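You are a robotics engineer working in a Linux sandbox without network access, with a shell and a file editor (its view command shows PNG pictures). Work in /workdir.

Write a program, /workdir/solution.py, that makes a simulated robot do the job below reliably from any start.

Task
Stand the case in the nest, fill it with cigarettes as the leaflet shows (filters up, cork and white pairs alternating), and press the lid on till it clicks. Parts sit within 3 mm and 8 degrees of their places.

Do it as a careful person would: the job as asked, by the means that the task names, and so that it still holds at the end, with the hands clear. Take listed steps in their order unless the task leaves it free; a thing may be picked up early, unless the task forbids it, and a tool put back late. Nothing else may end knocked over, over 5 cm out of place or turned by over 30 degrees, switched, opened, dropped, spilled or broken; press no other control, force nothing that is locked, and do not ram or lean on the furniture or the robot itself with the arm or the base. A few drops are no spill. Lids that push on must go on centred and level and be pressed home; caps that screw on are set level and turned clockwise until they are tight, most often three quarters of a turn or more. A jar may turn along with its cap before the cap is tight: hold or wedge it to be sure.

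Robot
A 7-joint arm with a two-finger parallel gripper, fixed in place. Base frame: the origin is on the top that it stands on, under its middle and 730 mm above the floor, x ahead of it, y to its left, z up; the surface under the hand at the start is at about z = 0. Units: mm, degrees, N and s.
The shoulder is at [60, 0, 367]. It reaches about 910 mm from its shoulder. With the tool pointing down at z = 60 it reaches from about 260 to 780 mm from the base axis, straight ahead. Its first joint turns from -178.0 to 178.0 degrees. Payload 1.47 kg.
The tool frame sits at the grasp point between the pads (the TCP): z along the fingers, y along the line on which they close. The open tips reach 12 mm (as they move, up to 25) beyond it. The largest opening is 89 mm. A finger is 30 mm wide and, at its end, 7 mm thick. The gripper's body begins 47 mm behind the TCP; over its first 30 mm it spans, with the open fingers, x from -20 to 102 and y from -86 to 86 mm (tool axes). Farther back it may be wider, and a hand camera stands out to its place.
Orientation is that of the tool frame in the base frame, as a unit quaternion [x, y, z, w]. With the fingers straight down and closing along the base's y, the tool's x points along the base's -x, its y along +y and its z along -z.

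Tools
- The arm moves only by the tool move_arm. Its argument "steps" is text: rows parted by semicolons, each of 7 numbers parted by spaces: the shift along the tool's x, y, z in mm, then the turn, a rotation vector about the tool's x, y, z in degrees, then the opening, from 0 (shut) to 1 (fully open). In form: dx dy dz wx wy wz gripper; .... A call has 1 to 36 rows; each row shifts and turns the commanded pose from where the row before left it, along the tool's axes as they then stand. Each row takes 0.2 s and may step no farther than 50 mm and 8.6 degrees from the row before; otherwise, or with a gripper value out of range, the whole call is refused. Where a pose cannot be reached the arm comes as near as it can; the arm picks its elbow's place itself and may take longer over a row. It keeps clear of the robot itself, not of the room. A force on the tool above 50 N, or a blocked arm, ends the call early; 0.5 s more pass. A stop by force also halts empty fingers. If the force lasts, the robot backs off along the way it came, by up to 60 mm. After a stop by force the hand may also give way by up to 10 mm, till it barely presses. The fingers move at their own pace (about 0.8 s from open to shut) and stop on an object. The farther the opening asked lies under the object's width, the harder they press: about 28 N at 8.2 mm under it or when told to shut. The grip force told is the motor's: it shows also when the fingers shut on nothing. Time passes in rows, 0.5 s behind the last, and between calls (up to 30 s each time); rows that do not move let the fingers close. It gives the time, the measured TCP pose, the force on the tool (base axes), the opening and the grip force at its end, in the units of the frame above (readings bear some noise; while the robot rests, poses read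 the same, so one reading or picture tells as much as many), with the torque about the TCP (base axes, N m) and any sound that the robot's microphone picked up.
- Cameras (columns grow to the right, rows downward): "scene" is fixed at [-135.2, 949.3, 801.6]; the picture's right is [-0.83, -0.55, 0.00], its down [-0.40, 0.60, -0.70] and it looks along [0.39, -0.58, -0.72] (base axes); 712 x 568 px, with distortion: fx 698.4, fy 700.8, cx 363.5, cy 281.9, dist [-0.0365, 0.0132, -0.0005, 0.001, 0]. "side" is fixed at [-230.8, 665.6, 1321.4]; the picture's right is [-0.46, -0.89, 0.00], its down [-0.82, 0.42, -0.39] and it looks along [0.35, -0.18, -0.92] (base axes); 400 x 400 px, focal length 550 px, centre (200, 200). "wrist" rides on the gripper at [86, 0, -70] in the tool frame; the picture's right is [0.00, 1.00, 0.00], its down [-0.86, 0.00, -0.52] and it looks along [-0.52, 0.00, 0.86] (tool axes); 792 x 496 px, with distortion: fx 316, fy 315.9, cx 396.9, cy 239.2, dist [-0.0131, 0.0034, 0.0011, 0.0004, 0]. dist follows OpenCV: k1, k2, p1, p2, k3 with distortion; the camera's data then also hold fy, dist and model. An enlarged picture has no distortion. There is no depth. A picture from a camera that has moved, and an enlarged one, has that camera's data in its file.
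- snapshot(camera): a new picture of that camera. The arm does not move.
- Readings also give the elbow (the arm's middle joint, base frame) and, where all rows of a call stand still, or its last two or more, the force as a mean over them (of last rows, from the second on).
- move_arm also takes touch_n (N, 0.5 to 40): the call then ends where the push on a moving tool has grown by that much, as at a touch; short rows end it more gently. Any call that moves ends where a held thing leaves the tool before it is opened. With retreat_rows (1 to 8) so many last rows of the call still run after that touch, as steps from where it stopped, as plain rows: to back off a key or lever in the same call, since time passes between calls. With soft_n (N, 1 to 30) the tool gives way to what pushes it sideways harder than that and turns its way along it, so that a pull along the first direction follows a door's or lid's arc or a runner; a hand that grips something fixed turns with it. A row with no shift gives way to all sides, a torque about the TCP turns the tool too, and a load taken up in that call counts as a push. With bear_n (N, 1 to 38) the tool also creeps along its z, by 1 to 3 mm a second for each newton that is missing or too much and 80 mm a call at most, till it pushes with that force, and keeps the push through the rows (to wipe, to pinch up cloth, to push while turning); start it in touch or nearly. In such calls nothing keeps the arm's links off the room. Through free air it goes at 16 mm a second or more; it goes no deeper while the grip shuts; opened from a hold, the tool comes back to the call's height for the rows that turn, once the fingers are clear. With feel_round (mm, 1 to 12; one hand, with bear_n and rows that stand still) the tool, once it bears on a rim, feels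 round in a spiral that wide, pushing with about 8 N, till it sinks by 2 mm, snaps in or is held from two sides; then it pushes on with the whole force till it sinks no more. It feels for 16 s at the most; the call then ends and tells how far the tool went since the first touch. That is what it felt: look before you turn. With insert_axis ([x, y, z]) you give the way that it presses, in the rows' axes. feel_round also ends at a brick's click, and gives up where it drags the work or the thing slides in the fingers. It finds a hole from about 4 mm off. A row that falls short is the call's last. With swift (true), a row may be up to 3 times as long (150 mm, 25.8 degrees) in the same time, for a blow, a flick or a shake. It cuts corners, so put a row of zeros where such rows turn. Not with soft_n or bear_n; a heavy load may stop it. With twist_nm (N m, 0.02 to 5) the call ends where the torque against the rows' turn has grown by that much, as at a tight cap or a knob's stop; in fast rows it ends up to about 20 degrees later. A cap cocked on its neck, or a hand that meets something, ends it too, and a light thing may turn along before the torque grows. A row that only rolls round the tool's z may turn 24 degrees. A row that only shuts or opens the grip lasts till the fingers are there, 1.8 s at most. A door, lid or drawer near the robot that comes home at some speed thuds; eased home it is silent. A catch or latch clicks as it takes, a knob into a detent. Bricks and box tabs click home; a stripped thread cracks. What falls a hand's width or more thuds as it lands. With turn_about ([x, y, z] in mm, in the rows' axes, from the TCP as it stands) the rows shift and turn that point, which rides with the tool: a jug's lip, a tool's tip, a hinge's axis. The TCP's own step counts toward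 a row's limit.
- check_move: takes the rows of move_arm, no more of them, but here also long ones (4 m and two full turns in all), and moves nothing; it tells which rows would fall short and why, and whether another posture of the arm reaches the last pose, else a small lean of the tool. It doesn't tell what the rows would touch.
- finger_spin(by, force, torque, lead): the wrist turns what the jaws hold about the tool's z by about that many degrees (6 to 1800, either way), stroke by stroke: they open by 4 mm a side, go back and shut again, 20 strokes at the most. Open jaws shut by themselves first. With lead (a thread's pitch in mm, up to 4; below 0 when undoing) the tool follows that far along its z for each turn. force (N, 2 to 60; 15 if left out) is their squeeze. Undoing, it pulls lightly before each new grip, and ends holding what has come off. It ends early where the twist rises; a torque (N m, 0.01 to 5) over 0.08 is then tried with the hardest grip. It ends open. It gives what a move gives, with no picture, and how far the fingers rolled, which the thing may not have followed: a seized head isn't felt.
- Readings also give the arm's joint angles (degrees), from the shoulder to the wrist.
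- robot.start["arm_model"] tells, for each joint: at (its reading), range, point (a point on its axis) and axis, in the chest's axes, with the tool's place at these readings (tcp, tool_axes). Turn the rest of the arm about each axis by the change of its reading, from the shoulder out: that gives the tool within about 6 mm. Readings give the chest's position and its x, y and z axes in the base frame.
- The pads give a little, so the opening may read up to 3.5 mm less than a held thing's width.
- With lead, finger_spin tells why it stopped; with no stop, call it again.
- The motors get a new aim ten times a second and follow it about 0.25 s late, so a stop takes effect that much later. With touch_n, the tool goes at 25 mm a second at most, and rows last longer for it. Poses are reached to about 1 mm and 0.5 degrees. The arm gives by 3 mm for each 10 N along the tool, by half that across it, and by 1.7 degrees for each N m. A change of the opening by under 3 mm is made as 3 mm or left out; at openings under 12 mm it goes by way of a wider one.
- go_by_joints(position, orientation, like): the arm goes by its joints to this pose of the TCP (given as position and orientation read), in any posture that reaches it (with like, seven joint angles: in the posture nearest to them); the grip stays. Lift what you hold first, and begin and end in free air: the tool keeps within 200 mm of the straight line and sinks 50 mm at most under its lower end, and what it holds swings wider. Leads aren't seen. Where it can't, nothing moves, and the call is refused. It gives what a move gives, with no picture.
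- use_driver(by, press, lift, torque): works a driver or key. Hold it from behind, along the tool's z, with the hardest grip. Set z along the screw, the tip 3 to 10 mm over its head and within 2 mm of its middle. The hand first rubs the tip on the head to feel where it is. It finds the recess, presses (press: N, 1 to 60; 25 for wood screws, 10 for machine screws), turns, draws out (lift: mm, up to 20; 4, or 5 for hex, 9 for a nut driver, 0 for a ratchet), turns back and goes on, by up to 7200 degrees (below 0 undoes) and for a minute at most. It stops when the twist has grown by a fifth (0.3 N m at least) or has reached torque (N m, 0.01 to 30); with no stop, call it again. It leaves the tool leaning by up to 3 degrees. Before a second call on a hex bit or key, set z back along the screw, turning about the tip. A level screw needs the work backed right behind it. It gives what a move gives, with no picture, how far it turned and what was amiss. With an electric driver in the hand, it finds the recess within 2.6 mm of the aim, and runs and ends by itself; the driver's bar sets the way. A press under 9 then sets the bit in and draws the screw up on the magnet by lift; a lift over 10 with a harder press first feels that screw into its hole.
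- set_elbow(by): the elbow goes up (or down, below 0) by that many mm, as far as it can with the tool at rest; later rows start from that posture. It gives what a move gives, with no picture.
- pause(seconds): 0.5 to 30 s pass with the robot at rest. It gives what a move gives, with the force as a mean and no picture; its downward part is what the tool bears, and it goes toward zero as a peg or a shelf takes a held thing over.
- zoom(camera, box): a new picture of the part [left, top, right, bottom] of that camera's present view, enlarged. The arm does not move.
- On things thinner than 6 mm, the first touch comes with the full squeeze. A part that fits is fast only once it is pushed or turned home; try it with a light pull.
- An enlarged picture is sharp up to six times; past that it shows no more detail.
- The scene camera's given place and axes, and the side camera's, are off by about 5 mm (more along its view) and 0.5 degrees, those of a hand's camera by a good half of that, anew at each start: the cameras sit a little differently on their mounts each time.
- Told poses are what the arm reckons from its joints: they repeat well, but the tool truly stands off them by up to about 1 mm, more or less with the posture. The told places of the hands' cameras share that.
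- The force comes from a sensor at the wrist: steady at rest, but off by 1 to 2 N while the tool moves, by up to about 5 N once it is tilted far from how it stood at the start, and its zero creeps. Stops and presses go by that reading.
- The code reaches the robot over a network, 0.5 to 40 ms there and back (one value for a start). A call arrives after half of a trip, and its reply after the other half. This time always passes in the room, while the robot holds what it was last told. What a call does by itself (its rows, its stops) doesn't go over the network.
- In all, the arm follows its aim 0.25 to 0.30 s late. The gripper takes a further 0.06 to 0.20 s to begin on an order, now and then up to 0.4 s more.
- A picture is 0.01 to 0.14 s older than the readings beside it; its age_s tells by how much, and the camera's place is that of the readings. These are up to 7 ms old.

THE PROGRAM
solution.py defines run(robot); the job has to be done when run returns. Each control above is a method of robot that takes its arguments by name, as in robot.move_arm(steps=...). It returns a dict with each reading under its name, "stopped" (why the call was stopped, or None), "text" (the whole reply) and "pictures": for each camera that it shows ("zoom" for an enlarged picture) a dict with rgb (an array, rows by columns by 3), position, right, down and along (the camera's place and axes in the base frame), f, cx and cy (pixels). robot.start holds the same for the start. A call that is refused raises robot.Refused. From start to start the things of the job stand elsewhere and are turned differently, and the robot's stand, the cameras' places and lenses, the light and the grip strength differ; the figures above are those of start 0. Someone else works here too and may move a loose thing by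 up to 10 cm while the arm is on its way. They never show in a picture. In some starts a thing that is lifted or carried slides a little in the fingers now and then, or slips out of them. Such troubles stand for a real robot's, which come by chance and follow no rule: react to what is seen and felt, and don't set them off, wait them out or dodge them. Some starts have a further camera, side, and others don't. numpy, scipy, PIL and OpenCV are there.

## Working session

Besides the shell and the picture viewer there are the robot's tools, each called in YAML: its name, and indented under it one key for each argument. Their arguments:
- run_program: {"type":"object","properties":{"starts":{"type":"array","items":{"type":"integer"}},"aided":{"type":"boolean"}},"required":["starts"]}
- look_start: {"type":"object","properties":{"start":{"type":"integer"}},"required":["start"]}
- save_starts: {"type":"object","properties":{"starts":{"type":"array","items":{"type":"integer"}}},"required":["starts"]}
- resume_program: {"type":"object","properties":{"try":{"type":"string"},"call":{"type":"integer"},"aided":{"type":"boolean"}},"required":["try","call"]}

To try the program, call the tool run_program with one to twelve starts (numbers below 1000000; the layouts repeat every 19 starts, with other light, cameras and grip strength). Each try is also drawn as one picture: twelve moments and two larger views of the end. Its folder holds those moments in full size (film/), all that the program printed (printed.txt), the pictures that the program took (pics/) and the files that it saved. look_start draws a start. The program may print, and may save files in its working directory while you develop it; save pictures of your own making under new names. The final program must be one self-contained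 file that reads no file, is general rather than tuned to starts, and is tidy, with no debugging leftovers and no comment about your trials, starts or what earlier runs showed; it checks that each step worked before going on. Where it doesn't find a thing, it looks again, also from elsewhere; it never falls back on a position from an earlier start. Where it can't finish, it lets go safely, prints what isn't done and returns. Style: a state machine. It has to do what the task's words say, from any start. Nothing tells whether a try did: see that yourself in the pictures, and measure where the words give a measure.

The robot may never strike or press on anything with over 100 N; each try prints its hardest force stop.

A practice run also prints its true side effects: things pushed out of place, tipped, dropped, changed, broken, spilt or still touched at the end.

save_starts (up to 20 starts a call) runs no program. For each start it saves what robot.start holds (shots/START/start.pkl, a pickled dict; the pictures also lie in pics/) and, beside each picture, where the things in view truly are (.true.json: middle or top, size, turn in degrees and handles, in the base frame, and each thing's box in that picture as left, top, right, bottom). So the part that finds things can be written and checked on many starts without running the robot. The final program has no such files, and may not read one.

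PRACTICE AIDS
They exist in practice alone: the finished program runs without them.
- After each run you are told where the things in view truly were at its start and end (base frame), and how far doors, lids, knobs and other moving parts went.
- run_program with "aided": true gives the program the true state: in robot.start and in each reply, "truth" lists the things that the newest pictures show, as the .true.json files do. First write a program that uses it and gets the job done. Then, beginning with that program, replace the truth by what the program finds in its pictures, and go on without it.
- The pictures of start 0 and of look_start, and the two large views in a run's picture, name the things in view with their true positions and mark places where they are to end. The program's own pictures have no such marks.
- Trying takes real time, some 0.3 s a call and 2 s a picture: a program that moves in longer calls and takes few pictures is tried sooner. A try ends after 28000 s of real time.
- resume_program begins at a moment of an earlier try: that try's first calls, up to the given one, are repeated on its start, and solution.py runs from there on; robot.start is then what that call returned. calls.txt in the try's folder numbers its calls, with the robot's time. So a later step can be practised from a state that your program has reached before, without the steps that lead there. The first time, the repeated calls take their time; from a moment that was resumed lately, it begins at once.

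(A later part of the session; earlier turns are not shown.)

```bash
cd /workdir/dev; cat p3_shapes.py
```

```text
# ---------------------------------------------------------------- the things

CIGARETTE_LENGTH, CIGARETTE_WIDTH, FILTER_LENGTH = 100.0, 8.0, 30.0
CELL_PITCH, CELL_MOUTH = 12.6, 11.3
CASE_WIDTH, CASE_DEPTH, CASE_SHOULDER, CASE_HEIGHT, CASE_FLOOR = 72.5, 34.8, 60.0, 72.0, 4.0
LID_HEIGHT = 48.0
NEST_FLOOR, NEST_HEIGHT = 14.0, 36.0
BOARD_TOP, RACK_TOP = 11.0, 46.0
HALF_TURN = flat_pose(0, 0, 0, 180)
CASE_SEAT = flat_pose(0, 0, NEST_FLOOR, 0)
LID_SEAT = flat_pose(0, 0, CASE_SHOULDER, 0)
# The leaflet's pattern, by column and row, in the order of its steps.
CELLS = {(column, row): "white" if column % 2 else "cork" for column in (-2, 0, 2, -1, 1) for row in (-1, 1)}
END_FOR_END = pose(turn([180, 0, 0]), (0, 0, CIGARETTE_LENGTH))


def rectangle(x, y, z, at=(0, 0)):
    corners = [(at[0] + i * x / 2, at[1] + j * y / 2, z) for i, j in ((-1, -1), (1, -1), (1, 1), (-1, 1))]
    return list(zip(corners, corners[1:] + corners[:1]))


def posts(x, y, z_low, z_high):
    return [((i * x / 2, j * y / 2, z_low), (i * x / 2, j * y / 2, z_high)) for i in (-1, 1) for j in (-1, 1)]


class Grasp:
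    """A way to hold a thing, from the tool's axes and the middle of the finger tips in the thing's frame.

    tool is where the hand goes, held is where it is once the fingers have shut. With a skew the two differ:
    the hand comes in aslant, and the pads tip the thing as they shut."""

    def __init__(self, axes, tips, width, worth, play=16, skew=0):
        self.held = pose(axes, tips - axes[:, 2] * finger_reach(width))
        pads = pose(place=(0, 0, finger_reach(width) - 9))
        self.tool = self.held @ pads @ pose(turn([skew, 0, 0])) @ inverse(pads) if skew else self.held
        self.width, self.opening, self.worth, self.skew = width, min(width + play, FULL_OPENING), worth, skew


def points_along(edges):
    """Rows of a point and a direction, spread along straight edges."""
    rows = []
    for a, b in np.array(edges, float):
        length = np.linalg.norm(b - a)
        rows += [np.r_[a + (b - a) / length * along, (b - a) / length]
                 for along in np.linspace(1.8, length - 1.8, max(2, int(length / 2.5)))]
    return np.array(rows).reshape(-1, 6)


class Shape:
    """What a thing looks like: solid blocks, painted patches and sharp edges, all in its own frame."""

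    rests = [np.eye(4)]
    twins = [np.eye(4), HALF_TURN]
    floors = (0, 0)
    telltale = None

    def __init__(self, name, solids, spacing, edges=(), mark=None):
        self.name = name
        self.boxes = [box for box, _ in solids]
        self.corners = np.vstack([box.corners() for box in self.boxes])
        self.middle = (self.corners.min(0) + self.corners.max(0)) / 2
        self.radius = np.linalg.norm(self.corners - self.middle, axis=1).max()
        self.patches = {}
        for box, paint in solids:
            for points, normal, area in box.faces(spacing):
                bare = np.min([other.distance(points + normal * 0.5) for other in self.boxes], axis=0) > 0
                for point in points[bare]:
                    self.add_patch(point, normal * area, mark(point, normal, paint) if mark else paint)
        self.sharp_edges = self.all_edges = points_along(edges)

    def add_patch(self, point, facing, paint):
        """A spot of paint; facing is its normal times its weight."""
        if paint:
            self.patches.setdefault(paint, []).append(np.r_[point, facing])

    def add_apron(self, x, y, spacing, paint):
        """Expect that paint on the table along a rectangle round the thing."""
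        for a, b in np.array(rectangle(x, y, 0)):
            for point in np.linspace(a, b, int(np.linalg.norm(b - a) / spacing), endpoint=False):
                self.add_patch(point, UP * spacing ** 2, paint)

    def solids(self, frame):
        return [box.at(frame) for box in self.boxes]

    def outline(self, eye, rough):
        """Points on the edges, and the edges' directions there; rounded edges serve for a rough fit only."""
        return np.hsplit(self.all_edges if rough else self.sharp_edges, 2)

    def centre(self, frame):
        return carry(frame, self.middle)

    def nearest_twin(self, frame, other):
        """Of the poses that look the same as frame, the one that is turned least from the other."""
        return min((frame @ twin for twin in self.twins), key=lambda twin: gap(twin, other)[1])

    def resting(self, rest, x, y, yaw, floor=0.0):
        """The pose in which it lies on the floor in the way of rest, with its middle over x, y."""
        frame = flat_pose(0, 0, 0, yaw) @ rest
        return shifted(frame, np.r_[[x, y] - self.centre(frame)[:2], floor - carry(frame, self.corners)[:, 2].min()])


class Packet(Shape):
    """The case or its lid. The frame is in the middle of the lower end, with x along the width."""

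    rests = [np.eye(4), pose(turn([90, 0, 0])), pose(turn([0, 90, 0])), pose(turn([180, 0, 0]))]
    floors = (0, BOARD_TOP + 1)
    telltale = ("navy or gold", 35, 55)
    squeeze = 9

    def grasps(self):
        """The ways to take it by two opposite faces of its blue part."""
        body, grasps = self.boxes[0], []
        variants = [*itertools.product((11, 17, 25, 32), (0, -9, 9), (16, 8), (0,)),
                    *itertools.product((17, 24), (0,), (20,), (-14, -7, 7, 14))]
        for axis, side, angle in itertools.product(range(3), (-1, 1), np.arange(0, 360, 7.5)):
            across, width = np.eye(3)[axis] * side, np.ptp(self.corners[:, axis])
            ahead = turn(across * angle) @ np.eye(3)[axis - 1]
            axes = np.c_[np.cross(across, ahead), across, ahead]
            for depth, aside, play, skew in variants:
                tips = body.middle + ahead * (depth - (body.half / np.maximum(np.abs(ahead), 1e-6)).min()) + axes[:, 0] * aside
                tips[axis] = self.middle[axis]
                worth = (2, 0, -6)[axis] - abs(depth - 25) / 4 - abs(aside) / 3 - (play < 16) * 4 - abs(skew)
                grasps.append(Grasp(axes, tips, width, worth, play, skew))
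        return grasps


class Cigarette(Shape):
    """Its frame is at the lit end, with z towards the filter."""

    rests = [pose(turn([90, 0, 0]))]
    twins = [flat_pose(0, 0, 0, angle) for angle in range(0, 360, 15)]
    squeeze = 3

    def __init__(self, kind):
        super().__init__(kind + " cigarette", [(block(7, 7, 0, CIGARETTE_LENGTH), None)], 50)
        self.kind = kind

    def grasps(self):
        """The ways to take it: by the filter from its end or with a corner of the fingers, or across the paper."""
        grasps = []
        for twin in self.twins:
            for pitch in (0, 10, 20, 30, 45, -15, -30):
                grasps.append(Grasp(twin[:3, :3] @ hand_axes(0, pitch), UP * (CIGARETTE_LENGTH - 18), CIGARETTE_WIDTH, 0))
            for pitch, beyond, play in itertools.product((35, 45, 55, 65, -45, -55), (3.2, 1.7), (16, 8)):
                axes = twin[:3, :3] @ hand_axes(0, pitch)
                corner = np.sign(pitch) * twin[:3, 0] * beyond + UP * (CIGARETTE_LENGTH - 14)
                worth = 2 * beyond - 14 - (play < 16) * 4
                grasps.append(Grasp(axes, corner - np.sign(pitch) * 15 * axes[:, 0], CIGARETTE_WIDTH, worth, play))
            for height, pitch, play in itertools.product((50, 20, 80), (90, -90), (16, 8)):
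                axes = twin[:3, :3] @ hand_axes(0, pitch)
                worth = -10 - abs(height - 50) / 15 - (play < 16) * 4
                grasps.append(Grasp(axes, UP * height + 3.2 * axes[:, 2], CIGARETTE_WIDTH, worth, play))
        return grasps

    def squared(self, frame):
        """The same pose, rolled so that its y axis is level."""
        return pose(turn([0, 0, bearing(frame[:3, 2])]) @ turn([0, tilt(frame), 0]), frame[:3, 3])

    def outline(self, eye, rough):
        radius, ahead = CIGARETTE_WIDTH / 2, bearing(eye)
        spread = np.degrees(np.arccos(min(1, radius / np.hypot(*eye[:2]))))
        points = [level(ahead + side * spread) * radius + UP * z for side in (-1, 1) for z in np.arange(2, 99, 2.5)]
        directions = [UP] * len(points)
        for z in (0, CIGARETTE_LENGTH - FILTER_LENGTH, CIGARETTE_LENGTH):
            end_seen = (z == 0 and eye[2] < 0) or (z == CIGARETTE_LENGTH and eye[2] > z)
            for angle in ahead + np.linspace(-55, 55, 19) + 180 * end_seen:
                points.append(level(angle) * radius + UP * z)
                directions.append(level(angle + 90))
        return np.array(points), np.array(directions)


def cell_seat(column, row):
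    """The pose of a cigarette in a cell, in the case's frame."""
    return pose(place=(column * CELL_PITCH, row * CELL_PITCH / 2, CASE_FLOOR))


def make_case():
    def mark(point, normal, paint):
        label = paint == "blue" and abs(normal[1]) > 0.5 and abs(point[0]) < 29 and 16 < point[2] < 37
        return "label" if label else paint

    edges = rectangle(CASE_WIDTH, CASE_DEPTH, 0) + rectangle(CASE_WIDTH, CASE_DEPTH, CASE_SHOULDER)
    edges += posts(CASE_WIDTH, CASE_DEPTH, 0, CASE_SHOULDER) + rectangle(66.1, 28.2, CASE_SHOULDER)
    edges += posts(66.1, 28.2, CASE_SHOULDER, 69) + rectangle(64.2, 26.3, CASE_HEIGHT)
    for cell in CELLS:
        edges += rectangle(CELL_MOUTH, CELL_MOUTH, CASE_HEIGHT, cell_seat(*cell)[:2, 3])
    solids = [(block(CASE_WIDTH, CASE_DEPTH, 0, CASE_SHOULDER), "blue"), (block(66, 28, CASE_SHOULDER, CASE_HEIGHT), "gold")]
    return Packet("case", solids, 6, edges, mark)


def make_lid():
    def mark(point, normal, paint):
        if abs(normal[1]) > 0.5 and abs(point[0]) < 29 and 29 < point[2] < 38:
            return "print"
        if abs(normal[1]) > 0.5 and abs(point[0]) < 5 and 7 < point[2] < 21:
            return None
        return "hollow" if normal[2] < -0.5 else paint

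    edges = rectangle(CASE_WIDTH, CASE_DEPTH, 0) + rectangle(CASE_WIDTH, CASE_DEPTH, LID_HEIGHT)
    edges += posts(CASE_WIDTH, CASE_DEPTH, 0, LID_HEIGHT)
    lid = Packet("lid", [(block(CASE_WIDTH, CASE_DEPTH, 0, LID_HEIGHT), "blue")], 6, edges, mark)
    for side, x, z in itertools.product((-1, 1), (-2, 2), (11, 14, 17)):
        lid.add_patch((x, side * CASE_DEPTH / 2, z), (0, side * 70, 0), "gold")
    return lid


def make_nest():
    edges = rectangle(90.7, 53, NEST_HEIGHT) + rectangle(79.3, 41.4, NEST_HEIGHT)
    nest = Shape("nest", [(block(140, 96, 0, 12), "grey"), (block(90.7, 53, 12, NEST_HEIGHT), "grey")], 9, edges)
    nest.all_edges = points_along(edges + rectangle(139.4, 95.4, 11.5))
    nest.telltale = ("grey", 20, 100)
    nest.add_apron(175, 131, 12, "table")
    return nest


def make_stand(kind):
    rows, places = {"cork": ((-40, 40), (-55, 0, 55)), "white": ((40,), (-75, -25, 25, 75))}[kind]
    solids = [(block(210, 160, 0, BOARD_TOP), "wood")]
    solids += [(block(places[-1] * 2 + 40, 24, BOARD_TOP, RACK_TOP, (0, row)), "wood") for row in rows]
    stand = Shape(kind + " stand", solids, 14)
    stand.add_apron(245, 195, 16, "table")
    stand.kind, stand.twins, stand.telltale = kind, Shape.twins[:len(rows)], ("wood", 15, 150)
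    stand.slots = [flat_pose(x, y, BOARD_TOP, 0) for y in rows for x in places]
    for slot, z, angle in itertools.product(stand.slots, range(44, 100, 8), (0, 90, 180, 270)):
        paint = FILTER_PAINT[kind] if z > CIGARETTE_LENGTH - FILTER_LENGTH else "paper"
        stand.add_patch(carry(slot, UP * z), level(angle) * 250, paint + " stick")
    return stand


def make_leaflet():
    """Its frame is at the middle of the lower edge, with y towards the back."""
    sheet = pose(turn([-27.3, 0, 0]))
    leaflet = Shape("leaflet", [(Box((-210, 0, 0), (210, 5, 298), sheet), None), (Box((-210, 0, 0), (210, 190, 5)), None)], 200)
    for x, z in itertools.product(np.arange(-222, 223, 12), np.arange(-18, 320, 12)):
        edge = min(210 - abs(x), z, 298 - z)
        if z > 0 and abs(edge) < 19:
            leaflet.add_patch(carry(sheet, (x, 0, z)), -sheet[:3, 1] * 144, "paper" if edge > 0 else "not paper")
        elif z < 0:
            leaflet.add_patch((x, z, 0), UP * 144, "table")
        elif x % 36 == 6 and z % 36 == 6:
            leaflet.add_patch(carry(sheet, (x, 0, z)), -sheet[:3, 1] * 400, "paper")
    return leaflet


FILTER_PAINT = {"cork": "cork", "white": "paper"}
CASE, LID, NEST, LEAFLET = make_case(), make_lid(), make_nest(), make_leaflet()
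STANDS = {kind: make_stand(kind) for kind in FILTER_PAINT}
CIGARETTES = {kind: Cigarette(kind) for kind in FILTER_PAINT}
```

```bash
cd /workdir/dev; sed -n 1,290p p4_vision.py
```

```text
# ---------------------------------------------------------------- seeing

# Doubts: how far a pose may be off, in shifts along x, y, z and in turns about them.
ON_THE_TABLE = (5, 5, 0.2, 0.1, 0.1, 3)
IN_THE_NEST = (1.5, 1.5, 0.2, 0, 0, 1)
IN_THE_RACK = (2, 2, 0.3, 0.3, 0.3, 0)
IN_A_CELL = (1, 1, 2, 0.7, 0.7, 0)
IN_THE_FINGERS = (2.5, 0.4, 3, 0.4, 5, 0.4)
JUST_SEEN = (1.5, 1.5, 0.8, 0.6, 0.6, 1)
FREE = (5, 5, 5, 8, 8, 8)
FIXED = (0,) * 6
WOBBLE = 0.5


def ramp(values, zero, one):
    return np.clip((values - zero) / (one - zero), 0, 1)


def log_colours(rgb):
    """Per pixel: redness, blueness and brightness, on a logarithmic scale."""
    red, green, blue = cv2.split(np.log(cv2.GaussianBlur(rgb.astype(np.float32), (0, 0), 0.8) + 2))
    return np.dstack([red - green, blue - green, green])


def table_colour(views):
    """The colour of the green table top as one camera shows it; all paints are judged against it."""
    colours = np.vstack([log_colours(view.rgb)[::4, ::4].reshape(-1, 3) for view in views])
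    colours = colours[colours[:, 2] > 3.8]
    greenness = colours[:, 0] + colours[:, 1]
    return np.median(colours[(greenness < np.percentile(greenness, 12) + 0.08) & (colours[:, 0] < -0.05)], axis=0)


class Camera:
    """What has been learnt about a camera: its colour cast, and how far it sits off its told place."""

    def __init__(self):
        self.table = np.array([-0.2, -0.13, 4.8])
        self.offset = np.eye(4)
        self.doubt = (4, 4, 7, 0.5, 0.5, 0.5)


class View:
    """One picture, free of distortion, with the blocks that stand in front of the things in it."""

    def __init__(self, picture, camera, blinds=()):
        self.camera, self.blinds = camera, list(blinds)
        axes = np.array([picture["right"], picture["down"], picture["along"]]).T
        self.told = pose(Rotation.from_matrix(axes).as_matrix(), picture["position"])
        self.focal, self.centre = picture["f"], np.array([picture["cx"], picture["cy"]])
        self.rgb = picture["rgb"]
        if picture.get("dist") is not None:
            def lens(fy):
                return np.array([[self.focal, 0, self.centre[0]], [0, fy, self.centre[1]], [0, 0, 1]])
            self.rgb = cv2.undistort(self.rgb, lens(picture["fy"]), np.array(picture["dist"], float), None, lens(self.focal))
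        self.size = np.array(self.rgb.shape[1::-1])
        self.paints = {}

    def smooth(self):
        return np.sqrt(cv2.GaussianBlur(self.rgb.astype(np.float32), (0, 0), 0.9))

    def known(self):
        """A mask of the pixels that tell something about the things."""
        known = ~self.cover(self.blinds)
        known[[0, -1]] = known[:, [0, -1]] = False
        return known

    @property
    def frame(self):
        return self.told @ self.camera.offset

    def project(self, points, frame=None):
        return self.pixels(carry(inverse(self.frame if frame is None else frame), points))

    def shows(self, points, margin=3, blinds=()):
        pixels = self.project(points)
        seen = ((pixels > margin) & (pixels < self.size - margin)).all(-1)
        for box in [*self.blinds, *blinds]:
            seen &= ~box.hides(self.frame[:3, 3], points)
        return seen

    def cover(self, boxes):
        """A mask of the pixels that the blocks take up."""
        mask = np.zeros(self.rgb.shape[:2], np.uint8)
        for box in boxes:
            skin = box.skin(box.half.max() / 3)
            skin = skin[carry(inverse(self.frame), skin)[:, 2] > 15]
            if len(skin):
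                cv2.fillConvexPoly(mask, cv2.convexHull(self.project(skin).round().astype(np.int32)), 1)
        return mask > 0

    def without(self, boxes):
        """The same view with more blocks blanked out."""
        view = copy.copy(self)
        view.blinds, view.known = self.blinds + boxes, self.known & ~self.cover(boxes)
        return view

    def scale(self, point):
        """How many pixels a mm takes up at the point."""
        return self.focal / np.linalg.norm(point - self.frame[:3, 3])

    def index_of(self, pixels):
        spots = np.clip(pixels + 0.5, 0, self.size - 1).astype(np.intp)
        return spots[..., 1] * self.size[0] + spots[..., 0]

    def edge_field(self, blur):
        """For each pixel, a vector as long as the edge there is clear, at twice the angle of its normal."""
        across, down = (cv2.Sobel(self.smooth, cv2.CV_32F, *order, scale=1 / 8) for order in ((1, 0), (0, 1)))
        field = np.dstack([(across ** 2 - down ** 2).sum(-1), 2 * (across * down).sum(-1)])
        field *= (self.known / (np.linalg.norm(field, axis=-1) + 0.03))[..., None]
        return cv2.GaussianBlur(field, (0, 0), blur).reshape(-1, 2)

    def look_up(self, paint, pixels):
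        if not self.paints:
            width = CIGARETTE_WIDTH * self.focal * max(0.3, -self.told[2, 2]) / self.told[2, 3]
            maps = paint_maps(log_colours(self.rgb) - self.camera.table - (0.2, 0.13, 0), width)
            self.paints.update({name: np.int8(np.round(80 * np.clip(value, -1.5, 1.5))) for name, value in maps.items()})
        index = self.index_of(pixels)
        return self.paints[paint].take(index) / np.float32(80), self.known.take(index)

    def sample(self, paint, pixels):
        """For each pixel, from -1 to 1: how much it speaks for that paint; 0 where nothing can be told."""
        evidence, known = self.look_up(paint, pixels)
        return evidence * known

    def pixels(self, points):
        """Where points that are given in the camera's own frame show."""
        return points[..., :2] / np.maximum(points[..., 2:], 1) * self.focal + self.centre


def paint_maps(colours, width):
    """The evidence for each paint, from colours in which white paper has no redness and no blueness.

    width is that of a cigarette on the table, in pixels."""
    red, blue, light = cv2.split(colours.astype(np.float32))
    neutral = ramp(np.hypot(red, blue - 0.02), 0.15, 0.09)
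    table = ramp(np.hypot(red + 0.2, (blue + 0.13) * 1.1), 0.16, 0.09)
    paper = neutral * ramp(light, 0.1, 0.35)
    grey = ramp(np.hypot(red + 0.01, blue - 0.05), 0.13, 0.08) * ramp(light, -1.4, -0.9) * ramp(light, 0.75, 0.5)
    warm = ramp(blue, -0.12, -0.2) * ramp(red, -0.06, 0.02)
    gold = warm * ramp(red + 0.42 * blue, 0.02, -0.02) * ramp(blue, -0.2, -0.28)
    cork = ramp(red, 0.27, 0.36) * ramp(blue, -0.35, -0.5) * (1 - gold)
    wood = warm * ramp(red, 0.08, 0.14) * (1 - gold) * (1 - cork)
    bluish = ramp(blue, 0.08, 0.17) * ramp(red, 0.0, -0.06)
    cloth = bluish * ramp(blue + 1.2 * red, 0.03, -0.03) * ramp(blue, 0.47, 0.38) * ramp(light, -0.75, -0.45)
    navy = bluish * (1 - cloth)
    sheen = ramp(blue, -0.16, -0.06) * (1 - table) * (1 - cloth)
    dark = ramp(light, -0.9, -1.4)
    stick = neutral * ramp(light, -0.35, -0.05)
    whiteness = light + np.minimum(np.minimum(red, blue), 0)
    ridge = cv2.morphologyEx(whiteness, cv2.MORPH_TOPHAT, np.ones((int(2.5 * width) | 1,) * 2))
    return {"whiteness": whiteness, "streak": stick * ramp(ridge, 0.15, 0.4), "blueness": 2 * blue,
            "table": 2 * table - 1 + dark * (1 - table), "wood": 2 * wood - 1, "cloth": cloth,
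            "grey": 2 * grey - 1, "paper": 2 * stick - 1, "not paper": 1 - 2 * paper,
            "gold": 3 * gold - 1.5 + 0.7 * wood, "cork": 2 * cork - 1 + 0.6 * wood,
            "paper stick": stick, "cork stick": cork,
            "blue": np.maximum(2 * navy + 0.6 * cloth, np.maximum(1.3 * sheen, 0.9 * dark)) - 1,
            "navy or gold": 2 * np.maximum(navy, gold) - 1,
            "hollow": np.maximum(2 * navy, 1.3 * dark) - 1,
            "label": 2 * np.maximum(neutral, 0.45 * (1 - table)) - 1, "print": 2 * np.maximum(navy, 0.7 * sheen) - 1}


def paint_score(shape, frames, views):
    """For each pose: the area over which the views show the shape's paints, less that where they don't."""
    frames = np.asarray(frames, np.float32)
    total = np.zeros(len(frames))
    for view in views:
        seen = inverse(view.frame).astype(np.float32) @ frames
        axes, place = seen[:, :3, :3].transpose(0, 2, 1), seen[:, None, :3, 3]
        for paint, patches in shape.patches.items():
            patches = np.asarray(patches, np.float32)
            points = patches[:, :3] @ axes + place
            area = -np.einsum("npk,npk->np", patches[:, 3:] @ axes, points) / np.linalg.norm(points, axis=-1)
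            total += (np.maximum(area, 0) * view.sample(paint, view.pixels(points))).sum(1)
    return total / len(views)


def paint_match(shape, frame, views, others=()):
    """The share of the shape, as the views would show it, that has the right paint: from -1 to 1."""
    score = area = 0.0
    for view, (paint, patches) in itertools.product(views, shape.patches.items()):
        patches = np.array(patches)
        points = carry(frame, patches[:, :3])
        rays = view.frame[:3, 3] - points
        facing = (patches[:, 3:] @ frame[:3, :3].T * rays).sum(1) / np.linalg.norm(rays, axis=1)
        weights = np.maximum(facing, 0) * view.shows(points, blinds=others)
        score, area = score + weights @ view.sample(paint, view.project(points)), area + weights.sum()
    return score / max(area, 300.0)


STATIONS = np.r_[0, np.arange(2.5, CIGARETTE_LENGTH, 5), CIGARETTE_LENGTH].astype(np.float32)
STATION_WEIGHTS = np.r_[4, np.ones(len(STATIONS) - 2), 4]


def stick_evidence(shape, frames, view):
    """For each pose of a cigarette and each station along it: how well it stands out from what is beside it."""
    def stands_out(paint, inner, outer):
        (a, a_known), (b, b_known) = view.look_up(paint, view.pixels(inner)), view.look_up(paint, view.pixels(outer))
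        return np.clip((a - b) / (0.3 if paint == "whiteness" else 0.6), -0.5, 1) * a_known * b_known

    def flanks(paint, points):
        wide = [stands_out(paint, points, points + side * 9 * across) for side in (-1, 1)]
        snug = [stands_out(paint, points + side * 2.2 * across, points + side * 6 * across) for side in (-1, 1)]
        return (np.minimum(*wide) + np.minimum(*snug)) / 2

    seen = (inverse(view.frame) @ frames).astype(np.float32)
    axis = seen[:, None, :3, 2]
    points = seen[:, None, :3, 3] + STATIONS[:, None] * axis
    ray = points[:, 10:11] / np.linalg.norm(points[:, 10:11], axis=-1, keepdims=True)
    across = np.cross(axis, ray)
    across /= np.linalg.norm(across, axis=-1, keepdims=True) + 1e-6
    outward = np.cross(ray, across) * np.float32([[-1], [1]])
    ends = points[:, [0, -1]] + outward * np.abs((axis * ray).sum(-1, keepdims=True)) * CIGARETTE_WIDTH / 2
    tips = stands_out("whiteness", ends - 2.5 * outward, ends + 2.5 * outward)
    joint = np.searchsorted(STATIONS, CIGARETTE_LENGTH - FILTER_LENGTH)
    filter_paint = "cork stick" if shape.kind == "cork" else "whiteness"
    if shape.kind == "cork":
        tips[:, 1] = np.maximum(tips[:, 1], stands_out(filter_paint, ends - 1.2 * outward, ends + 2.5 * outward)[:, 1])
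    return np.c_[tips[:, 0], flanks("whiteness", points[:, 1:joint]), flanks(filter_paint, points[:, joint:-1]), tips[:, 1]]


def score(shape, frames, views):
    """For each pose: how much the views speak for it."""
    if isinstance(shape, Cigarette):
        return np.mean([stick_evidence(shape, frames, view) @ STATION_WEIGHTS for view in views], axis=0)
    return paint_score(shape, frames, views)


def match(shape, frame, views, others=()):
    """From -1 to 1: how well the part of the shape that the views would show agrees with them."""
    if not isinstance(shape, Cigarette):
        return paint_match(shape, frame, views, others)
    weights = [STATION_WEIGHTS * view.shows(carry(frame, STATIONS[:, None] * UP), blinds=others) for view in views]
    evidence = [stick_evidence(shape, frame[None], view)[0] for view in views]
    return np.sum(np.multiply(weights, evidence)) / max(np.sum(weights), 6)


def varied(frame, about, steps):
    """The poses that frame takes when about, which carries it, is nudged by each of the steps."""
    moves = np.tile(np.eye(4), (len(steps), 1, 1))
    moves[:, :3, :3], moves[:, :3, 3] = Rotation.from_rotvec(steps[:, 3:], degrees=True).as_matrix(), steps[:, :3]
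    return about @ moves @ (inverse(about) @ frame)


def polish(shape, frame, judge, spread, floors=None, about=None, rounds=9, count=90):
    """Improve a pose by trying others round it; judge scores a list of poses. Gives the pose and its score.

    spread is a doubt as for fit_edges. With floors (lowest, highest), the lowest corner is kept between them."""
    def tried(steps):
        frames = varied(frame, about, steps)
        if floors:
            lowest = (frames[:, 2, :3] @ shape.corners.T).min(1) + frames[:, 2, 3]
            frames[:, 2, 3] += np.clip(lowest, *floors) - lowest
        return frames

    about = pose(place=shape.centre(frame)) if about is None else about
    random = np.random.default_rng(0)
    middle, spread = np.zeros(6), np.array(spread, float)
    for _ in range(rounds):
        steps = middle + random.normal(size=(count, 6)) * spread * (np.arange(count) > 0)[:, None]
        best = steps[np.argsort(-judge(tried(steps)))[:count // 8]]
        middle, spread = best.mean(0), 0.55 * spread + 0.36 * np.sqrt(((best - middle) ** 2).mean(0))
    return tried(middle[None])[0], judge(tried(middle[None]))[0]


def judge_of(shape, views):
    return lambda frames: score(shape, frames, views)


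def likely_places(views, paint, height, size, area, count, blinds=()):
    """The spots on the table where most of a paint is seen at that height; area is (x, y, reach)."""
    ticks = np.arange(-area[2], area[2] + 1, 5.0)
    grid = np.stack(np.meshgrid(ticks + area[0], ticks + area[1], [height], indexing="ij"), -1)[:, :, 0]
    evidence = witnesses = 0
    for view in views:
        shown = view.shows(grid, blinds=blinds)
        evidence, witnesses = evidence + shown * np.maximum(view.sample(paint, view.project(grid)), -0.3), witnesses + shown
    window = (int(size / 5) | 1,) * 2
    seen = cv2.blur(np.maximum(evidence, 0) / (witnesses + 1), window)
    contrast = seen - 0.5 * cv2.blur(seen, (2 * window[0] + 1,) * 2)
    contrast[(np.hypot(grid[..., 0], grid[..., 1]) > 1000) | (ROBOT_STAND[0].distance(grid) < 0)] = 0
    places = []
    while len(places) < count and contrast.max() > 0.004:
        places.append(grid[np.unravel_index(contrast.argmax(), contrast.shape)][:2])
        contrast[np.linalg.norm(grid[..., :2] - places[-1], axis=-1) < 0.7 * size] = 0
    return places


def search(shape, views, places, stride, floors=(0, 0), rests=None, keep=4):
```

```bash
cd /workdir/dev; sed -n 290,520p p4_vision.py
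```

```text
def search(shape, views, places, stride, floors=(0, 0), rests=None, keep=4):
    """Poses of the shape near the places that fit the paints, best first, each with its score."""
    loose = floors[1] > floors[0]
    shifts = stride * np.array(list(itertools.product((-1, 0, 1), (-1, 0, 1), (0,))))
    starts = []
    for place, rest in itertools.product(places, rests or shape.rests):
        turned = [shape.resting(rest, *place, yaw, np.mean(floors)) for yaw in range(0, 360, 15)]
        frames = [shifted(frame, shift) for frame in turned for shift in shifts]
        scores = paint_score(shape, frames, views).reshape(2, -1)
        starts += [(half.max(), frames[k * len(half) + half.argmax()]) for k, half in enumerate(scores)]
    spread = np.array([0.7 * stride, 0.7 * stride, 4 * loose, 5 * loose, 5 * loose, 8])
    starts.sort(key=lambda start: -start[0])
    found = [polish(shape, frame, judge_of(shape, views), spread, floors) for _, frame in starts[:2 * keep]]
    return sorted(found, key=lambda result: -result[1])[:keep]


def search_stick(shape, views, places, keep):
    """Poses of a cigarette that pass near the places and fit the views, best first, each with its score."""
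    random, count, found = np.random.default_rng(0), 2500, []
    for place in places:
        slopes = random.uniform(-60, 90, count) * (random.random(count) < 0.5)
        frames = np.tile(np.eye(4), (count, 1, 1))
        frames[:, :3, :3] = Rotation.from_euler("yz", np.c_[90 - slopes, random.uniform(0, 360, count)], degrees=True).as_matrix()
        frames[:, :3, 3] = place + random.normal(0, 3.5, (count, 3)) - frames[:, :3, 2] * random.uniform(10, 90, (count, 1))
        scores = score(shape, frames, views)
        found += [(frames[k], scores[k]) for k in np.argsort(-scores)[:2]]
    found.sort(key=lambda result: -result[1])
    found = [polish(shape, frame, judge_of(shape, views), (5, 5, 3, 4, 4, 4), (0, 120), rounds=12) for frame, _ in found[:3 * keep]]
    return sorted(found, key=lambda result: -result[1])


def visible_outline(shape, frame, view, others, rough, margin):
    """The points of the outline that the view shows, with their pixels and their normals in the picture."""
    eye = view.frame[:3, 3]
    own, directions = shape.outline(carry(inverse(frame), eye), rough)
    points = carry(frame, own)
    seen = view.shows(points, margin, others)
    for box in shape.solids(frame):
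        seen &= ~box.hides(eye, points, slack=0.8)
    pixels = view.project(points)
    along = view.project(points + directions @ frame[:3, :3].T) - pixels
    length = np.linalg.norm(along, axis=1, keepdims=True)
    seen &= length[:, 0] > 0.2 * view.scale(shape.centre(frame))
    return own[seen], pixels[seen], along[seen, ::-1] * (1, -1) / length[seen]


def edge_judge(shape, frame, views, others):
    """A judge of poses near frame: how much of their outline runs along edges in the views."""
    def judge(frames):
        total = np.zeros(len(frames))
        for view, own, facing, field in evidence:
            seen = (inverse(view.frame) @ frames).astype(np.float32)
            pixels = view.pixels(own @ seen[:, :3, :3].transpose(0, 2, 1) + seen[:, None, :3, 3])
            total += np.einsum("npk,pk->n", field[view.index_of(pixels)], facing)
        return total

    evidence = []
    for view in views:
        own, _, normals = visible_outline(shape, frame, view, others, False, 0)
        facing = np.c_[normals[:, 0] ** 2 - normals[:, 1] ** 2, 2 * normals.prod(1)]
        evidence.append((view, np.float32(own), np.float32(facing), view.edge_field(0.6 * view.scale(shape.centre(frame)))))
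    return judge


def match_edges(shape, frame, view, hunt, reach, others=()):
    """Pair the visible points of the shape's outline with edges in the picture.

    The outline as a whole may lie up to hunt mm off, and each point up to reach mm more. Gives the points,
    their normals in the picture, the edges' places along these, and how many points were tried."""
    scale = view.scale(shape.centre(frame))
    hunt, reach = hunt * scale, max(2.0, reach * scale)
    own, pixels, normals = visible_outline(shape, frame, view, others, hunt > 0, reach + 4)
    if not len(own):
        return own, pixels, np.zeros(0), 0
    ticks, strengths, offsets = edge_profiles(view, pixels, normals, hunt + reach)
    expected = np.zeros(len(own))
    if hunt:
        nearby = cv2.dilate(strengths, np.ones((1, 2 * int(reach) + 1)))
        nearby = cv2.GaussianBlur(nearby, (4 * int(reach) + 1, 1), reach)
        shifts = np.array([shift for shift in itertools.product(np.linspace(-hunt, hunt, 21), repeat=2)
                           if np.hypot(*shift) <= hunt])
        columns = np.round((shifts @ normals.T - ticks[0]) * 2).astype(int)
        votes = nearby[np.arange(len(own)), columns].sum(1) * (1 - 0.15 * (shifts ** 2).sum(1) / hunt ** 2)
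        expected = normals @ shifts[votes.argmax()]
    away = (ticks - expected[:, None]) / reach
    pull = strengths * np.exp(-away ** 2) * (np.abs(away) <= 1)
    found = pull.max(1) > 0
    places = (pixels * normals).sum(1) + offsets[np.arange(len(own)), pull.argmax(1)]
    return own[found], normals[found], places[found], len(own)


def edge_profiles(view, pixels, normals, span):
    """Along each normal, in steps of half a pixel: the strength of any edge there, and its exact place."""
    ticks = np.arange(-np.ceil(span) - 2, np.ceil(span) + 2.1, 0.5)
    profile = 0
    for side in (-1.5, 0, 1.5):
        spots = (pixels + normals[:, ::-1] * (side, -side))[:, None] + normals[:, None] * ticks[:, None]
        profile = profile + cv2.remap(view.smooth, spots.astype(np.float32), None, cv2.INTER_LINEAR,
                                      borderMode=cv2.BORDER_REPLICATE) / 3
    slope, ticks = np.linalg.norm(profile[:, 3:] - profile[:, :-3], axis=-1), ticks[1:-4] + 0.75
    before, here, after = slope[:, :-2], slope[:, 1:-1], slope[:, 2:]
    peaks = (here > before) & (here >= after) & (here > 0.13)
    bend = np.minimum(before - 2 * here + after, -1e-6)
    return ticks, peaks * np.sqrt(np.minimum(here, 1.5)), ticks + 0.25 * (before - after) / bend


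def edge_errors(frame, view, matches, offset):
    """In mm, how far each point of the outline lies from the edge that it was paired with."""
    own, normals, places, _ = matches
    points, eye = carry(frame, own), view.told @ offset
    depth = np.linalg.norm(points - eye[:3, 3], axis=1)
    return ((view.project(points, eye) * normals).sum(1) - places) * depth / view.focal


def least_squares(errors, doubt, tolerances, start):
    """The step that makes the errors small, outliers aside, and stays within about doubt of zero."""
    step, free = start.copy(), doubt > 0
    for tolerance in tolerances:
        now = errors(step)
        jacobian = np.array([(errors(step + 0.01 * unit) - now) / 0.01 for unit in np.eye(len(step))[free]]).T
        weights = 0.1 / (1 + (now / tolerance) ** 2) ** 2 / tolerances[-1] ** 2
        normal = jacobian.T * weights @ jacobian + np.diag(doubt[free] ** -2)
        step[free] -= np.linalg.solve(normal, jacobian.T * weights @ now + step[free] / doubt[free] ** 2)
    return step


def fit_edges(shape, frame, views, doubt, hunt, others=(), about=None, camera=None, wobble=0):
    """Fit a pose that is up to hunt mm off to the edges in the views.

    doubt holds for shifts and turns of the frame about, by default upright at the shape's middle. With a camera,
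    its offset is fitted too. Each view may be off by about wobble mm. Gives the pose and the share of the outline
    that lies on edges; that tends to a half where hardly any of the outline shows."""
    about = pose(place=shape.centre(frame)) if about is None else about
    prior, mount = inverse(about) @ frame, camera and camera.offset
    doubt = np.r_[doubt, camera.doubt if camera else FIXED, np.full(3 * len(views), wobble)].astype(float)
    moved = np.zeros(len(doubt))

    def frames(step):
        common = nudged(about, step[:6]) @ prior
        return [shifted(common, shift) for shift in step[12:].reshape(-1, 3)]

    def errors(step):
        offsets = [nudged(mount, step[6:12]) if view.camera is camera else view.camera.offset for view in views]
        return np.concatenate([edge_errors(*seen) for seen in zip(frames(step), views, matches, offsets)])

    for share, reach in ((1, 0.8 + hunt / 4), (0.6, 0.8 + hunt / 6), (0.3, 0.8 + hunt / 12), (0, 0.8), (0, 0.55), (0, 0.45)):
        matches = [match_edges(shape, frame, view, hunt * share, reach, others) for frame, view in zip(frames(moved), views)]
        moved = least_squares(errors, doubt, reach * 0.45 + hunt * share * np.array([1, 0.2, 0]), moved)
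        if camera:
            camera.offset = nudged(mount, moved[6:12])
    good, tried = (np.abs(errors(moved)) < 0.35).sum(), sum(count for *_, count in matches)
    return nudged(about, moved[:6]) @ prior, (good + max(0, 20 - tried) / 2) / max(20, tried)


def merit(shape, fit, views, others):
    """How good a fit is, which is a pose and its share of good edges: 3 at the most."""
    return 2 * fit[1] + match(shape, fit[0], views, others)


def refine(shape, frame, views, doubt, hunt, others, about=None, wobble=0):
    """Fit a pose to the edges: as it is, as the paints would have it, and from where edges beckon.

    Gives the best fit and its share of good edges, which is cut the more, the farther the fit lies beyond the doubt."""
    def fit_from(start, reach):
        fitted, share = fit_edges(shape, start, views, doubt, reach, others, about, wobble=wobble)
        move = inverse(about) @ fitted @ inverse(frame) @ about
        surprise = np.r_[move[:3, 3], turn_vector(move[:3, :3])] / np.maximum(doubt, 1)
        return fitted, share - 0.06 * np.log1p(surprise @ surprise)

    about = pose(place=shape.centre(frame)) if about is None else about
    painted = polish(shape, frame, judge_of(shape, views), 2 * np.array(doubt), about=about, count=160)[0]
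    fits = [fit_from(start, hunt) for start in (frame, painted)]
    fits += [fit_from(start, hunt / 4) for start in edge_starts(shape, frame, views, doubt, others, about)]
    return max(fits, key=lambda fit: merit(shape, fit, views, others))


def edge_starts(shape, frame, views, doubt, others, about, count=3):
    """A few poses round frame, unlike each other, whose outlines run along edges."""
    random, judge = np.random.default_rng(0), edge_judge(shape, frame, views, others)
    steps = random.normal(size=(3000, 6)) * doubt * random.uniform(0.8, 2.5, (3000, 1))
    for size in (0.25, 0.1):
        best = steps[np.argsort(-judge(varied(frame, about, steps)))[:40]]
        steps = np.repeat(best, 25, axis=0) + random.normal(size=(1000, 6)) * doubt * size
    frames = varied(frame, about, steps)
    scores, corners, starts = judge(frames), shape.corners @ frames[:, :3, :3].transpose(0, 2, 1) + frames[:, None, :3, 3], []
    while len(starts) < count and scores.max() > -np.inf:
        starts.append(frames[scores.argmax()])
        scores[np.linalg.norm(corners - corners[scores.argmax()], axis=-1).max(1) < 3] = -np.inf
    return starts


def identify(shape, guess, views, others):
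    """The pose of a case, lid or nest near the guess that fits close views best, with its share of good edges."""
    doubt = FREE if isinstance(shape, Packet) else ON_THE_TABLE
    starts = [guess]
    for frame, _ in search(shape, views, [shape.centre(guess)[:2]], 7, shape.floors, keep=3):
        rest = max(shape.rests, key=lambda rest: abs(rest[2, :3] @ frame[2, :3]) + 0.1 * rest[2, 2] * frame[2, 2])
        flat = pose(turn_onto(frame[:3, :3] @ rest[2, :3] * np.sign(rest[2, :3] @ frame[2, :3]), UP) @ frame[:3, :3])
        flats = [shape.resting(flat, *shape.centre(frame)[:2], 0, floor) for floor in set(shape.floors)]
        starts += [frame] + [polish(shape, start, judge_of(shape, views), (3, 3, 0, 0, 0, 3), rounds=5)[0] for start in flats]
    starts = [fit_edges(shape, start, views, doubt, 5, others, wobble=WOBBLE)[0] for start in starts]
    fits = [fit_edges(shape, start, views, doubt, 2, others, wobble=WOBBLE) for start in starts]
    return max(fits, key=lambda fit: merit(shape, fit, views, others))


def ring_strength(frame, views):
    """How clearly the views show the gold ring that a white cigarette has where its filter begins."""
    heights, total = np.arange(-10, 10, 0.2), 0.0
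    for view in views:
        eye = carry(inverse(frame), view.frame[:3, 3])
        lines = [level(bearing(eye) + angle) * CIGARETTE_WIDTH / 2 for angle in (-30, -15, 0, 15, 30)]
        points = np.array(lines)[:, None] + UP * (CIGARETTE_LENGTH - FILTER_LENGTH + heights[:, None])
        blueness = view.sample("blueness", view.project(carry(frame, points))).mean(0)
        total += np.median(blueness) - blueness[np.abs(heights) < 4].min()
    return total


def identify_stick(shape, guess, views, others):
    """The pose of a cigarette near the guess that fits close views best, with its share of good edges."""
    frame, share = refine(shape, guess, views, (3, 3, 2, 2, 2, 2), 3, others, wobble=WOBBLE)
    if shape.kind == "white" and tilt(frame) > 30 and ring_strength(frame @ END_FOR_END, views) > ring_strength(frame, views):
        frame = frame @ END_FOR_END
    for floor in (0, BOARD_TOP):
        middle = np.r_[shape.centre(frame)[:2], floor + CIGARETTE_WIDTH / 2]
        if abs(tilt(frame) - 90) < 3.5 and abs(shape.centre(frame)[2] - middle[2]) < 3.5:
            axes = turn([0, 0, bearing(frame[:3, 2])]) @ turn([0, 90, 0])
            frame = fit_edges(shape, pose(axes, middle - axes @ shape.middle), views, (2, 2, 0, 0, 0, 2), 2, others, wobble=WOBBLE)[0]
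    return shape.squared(frame), share
```

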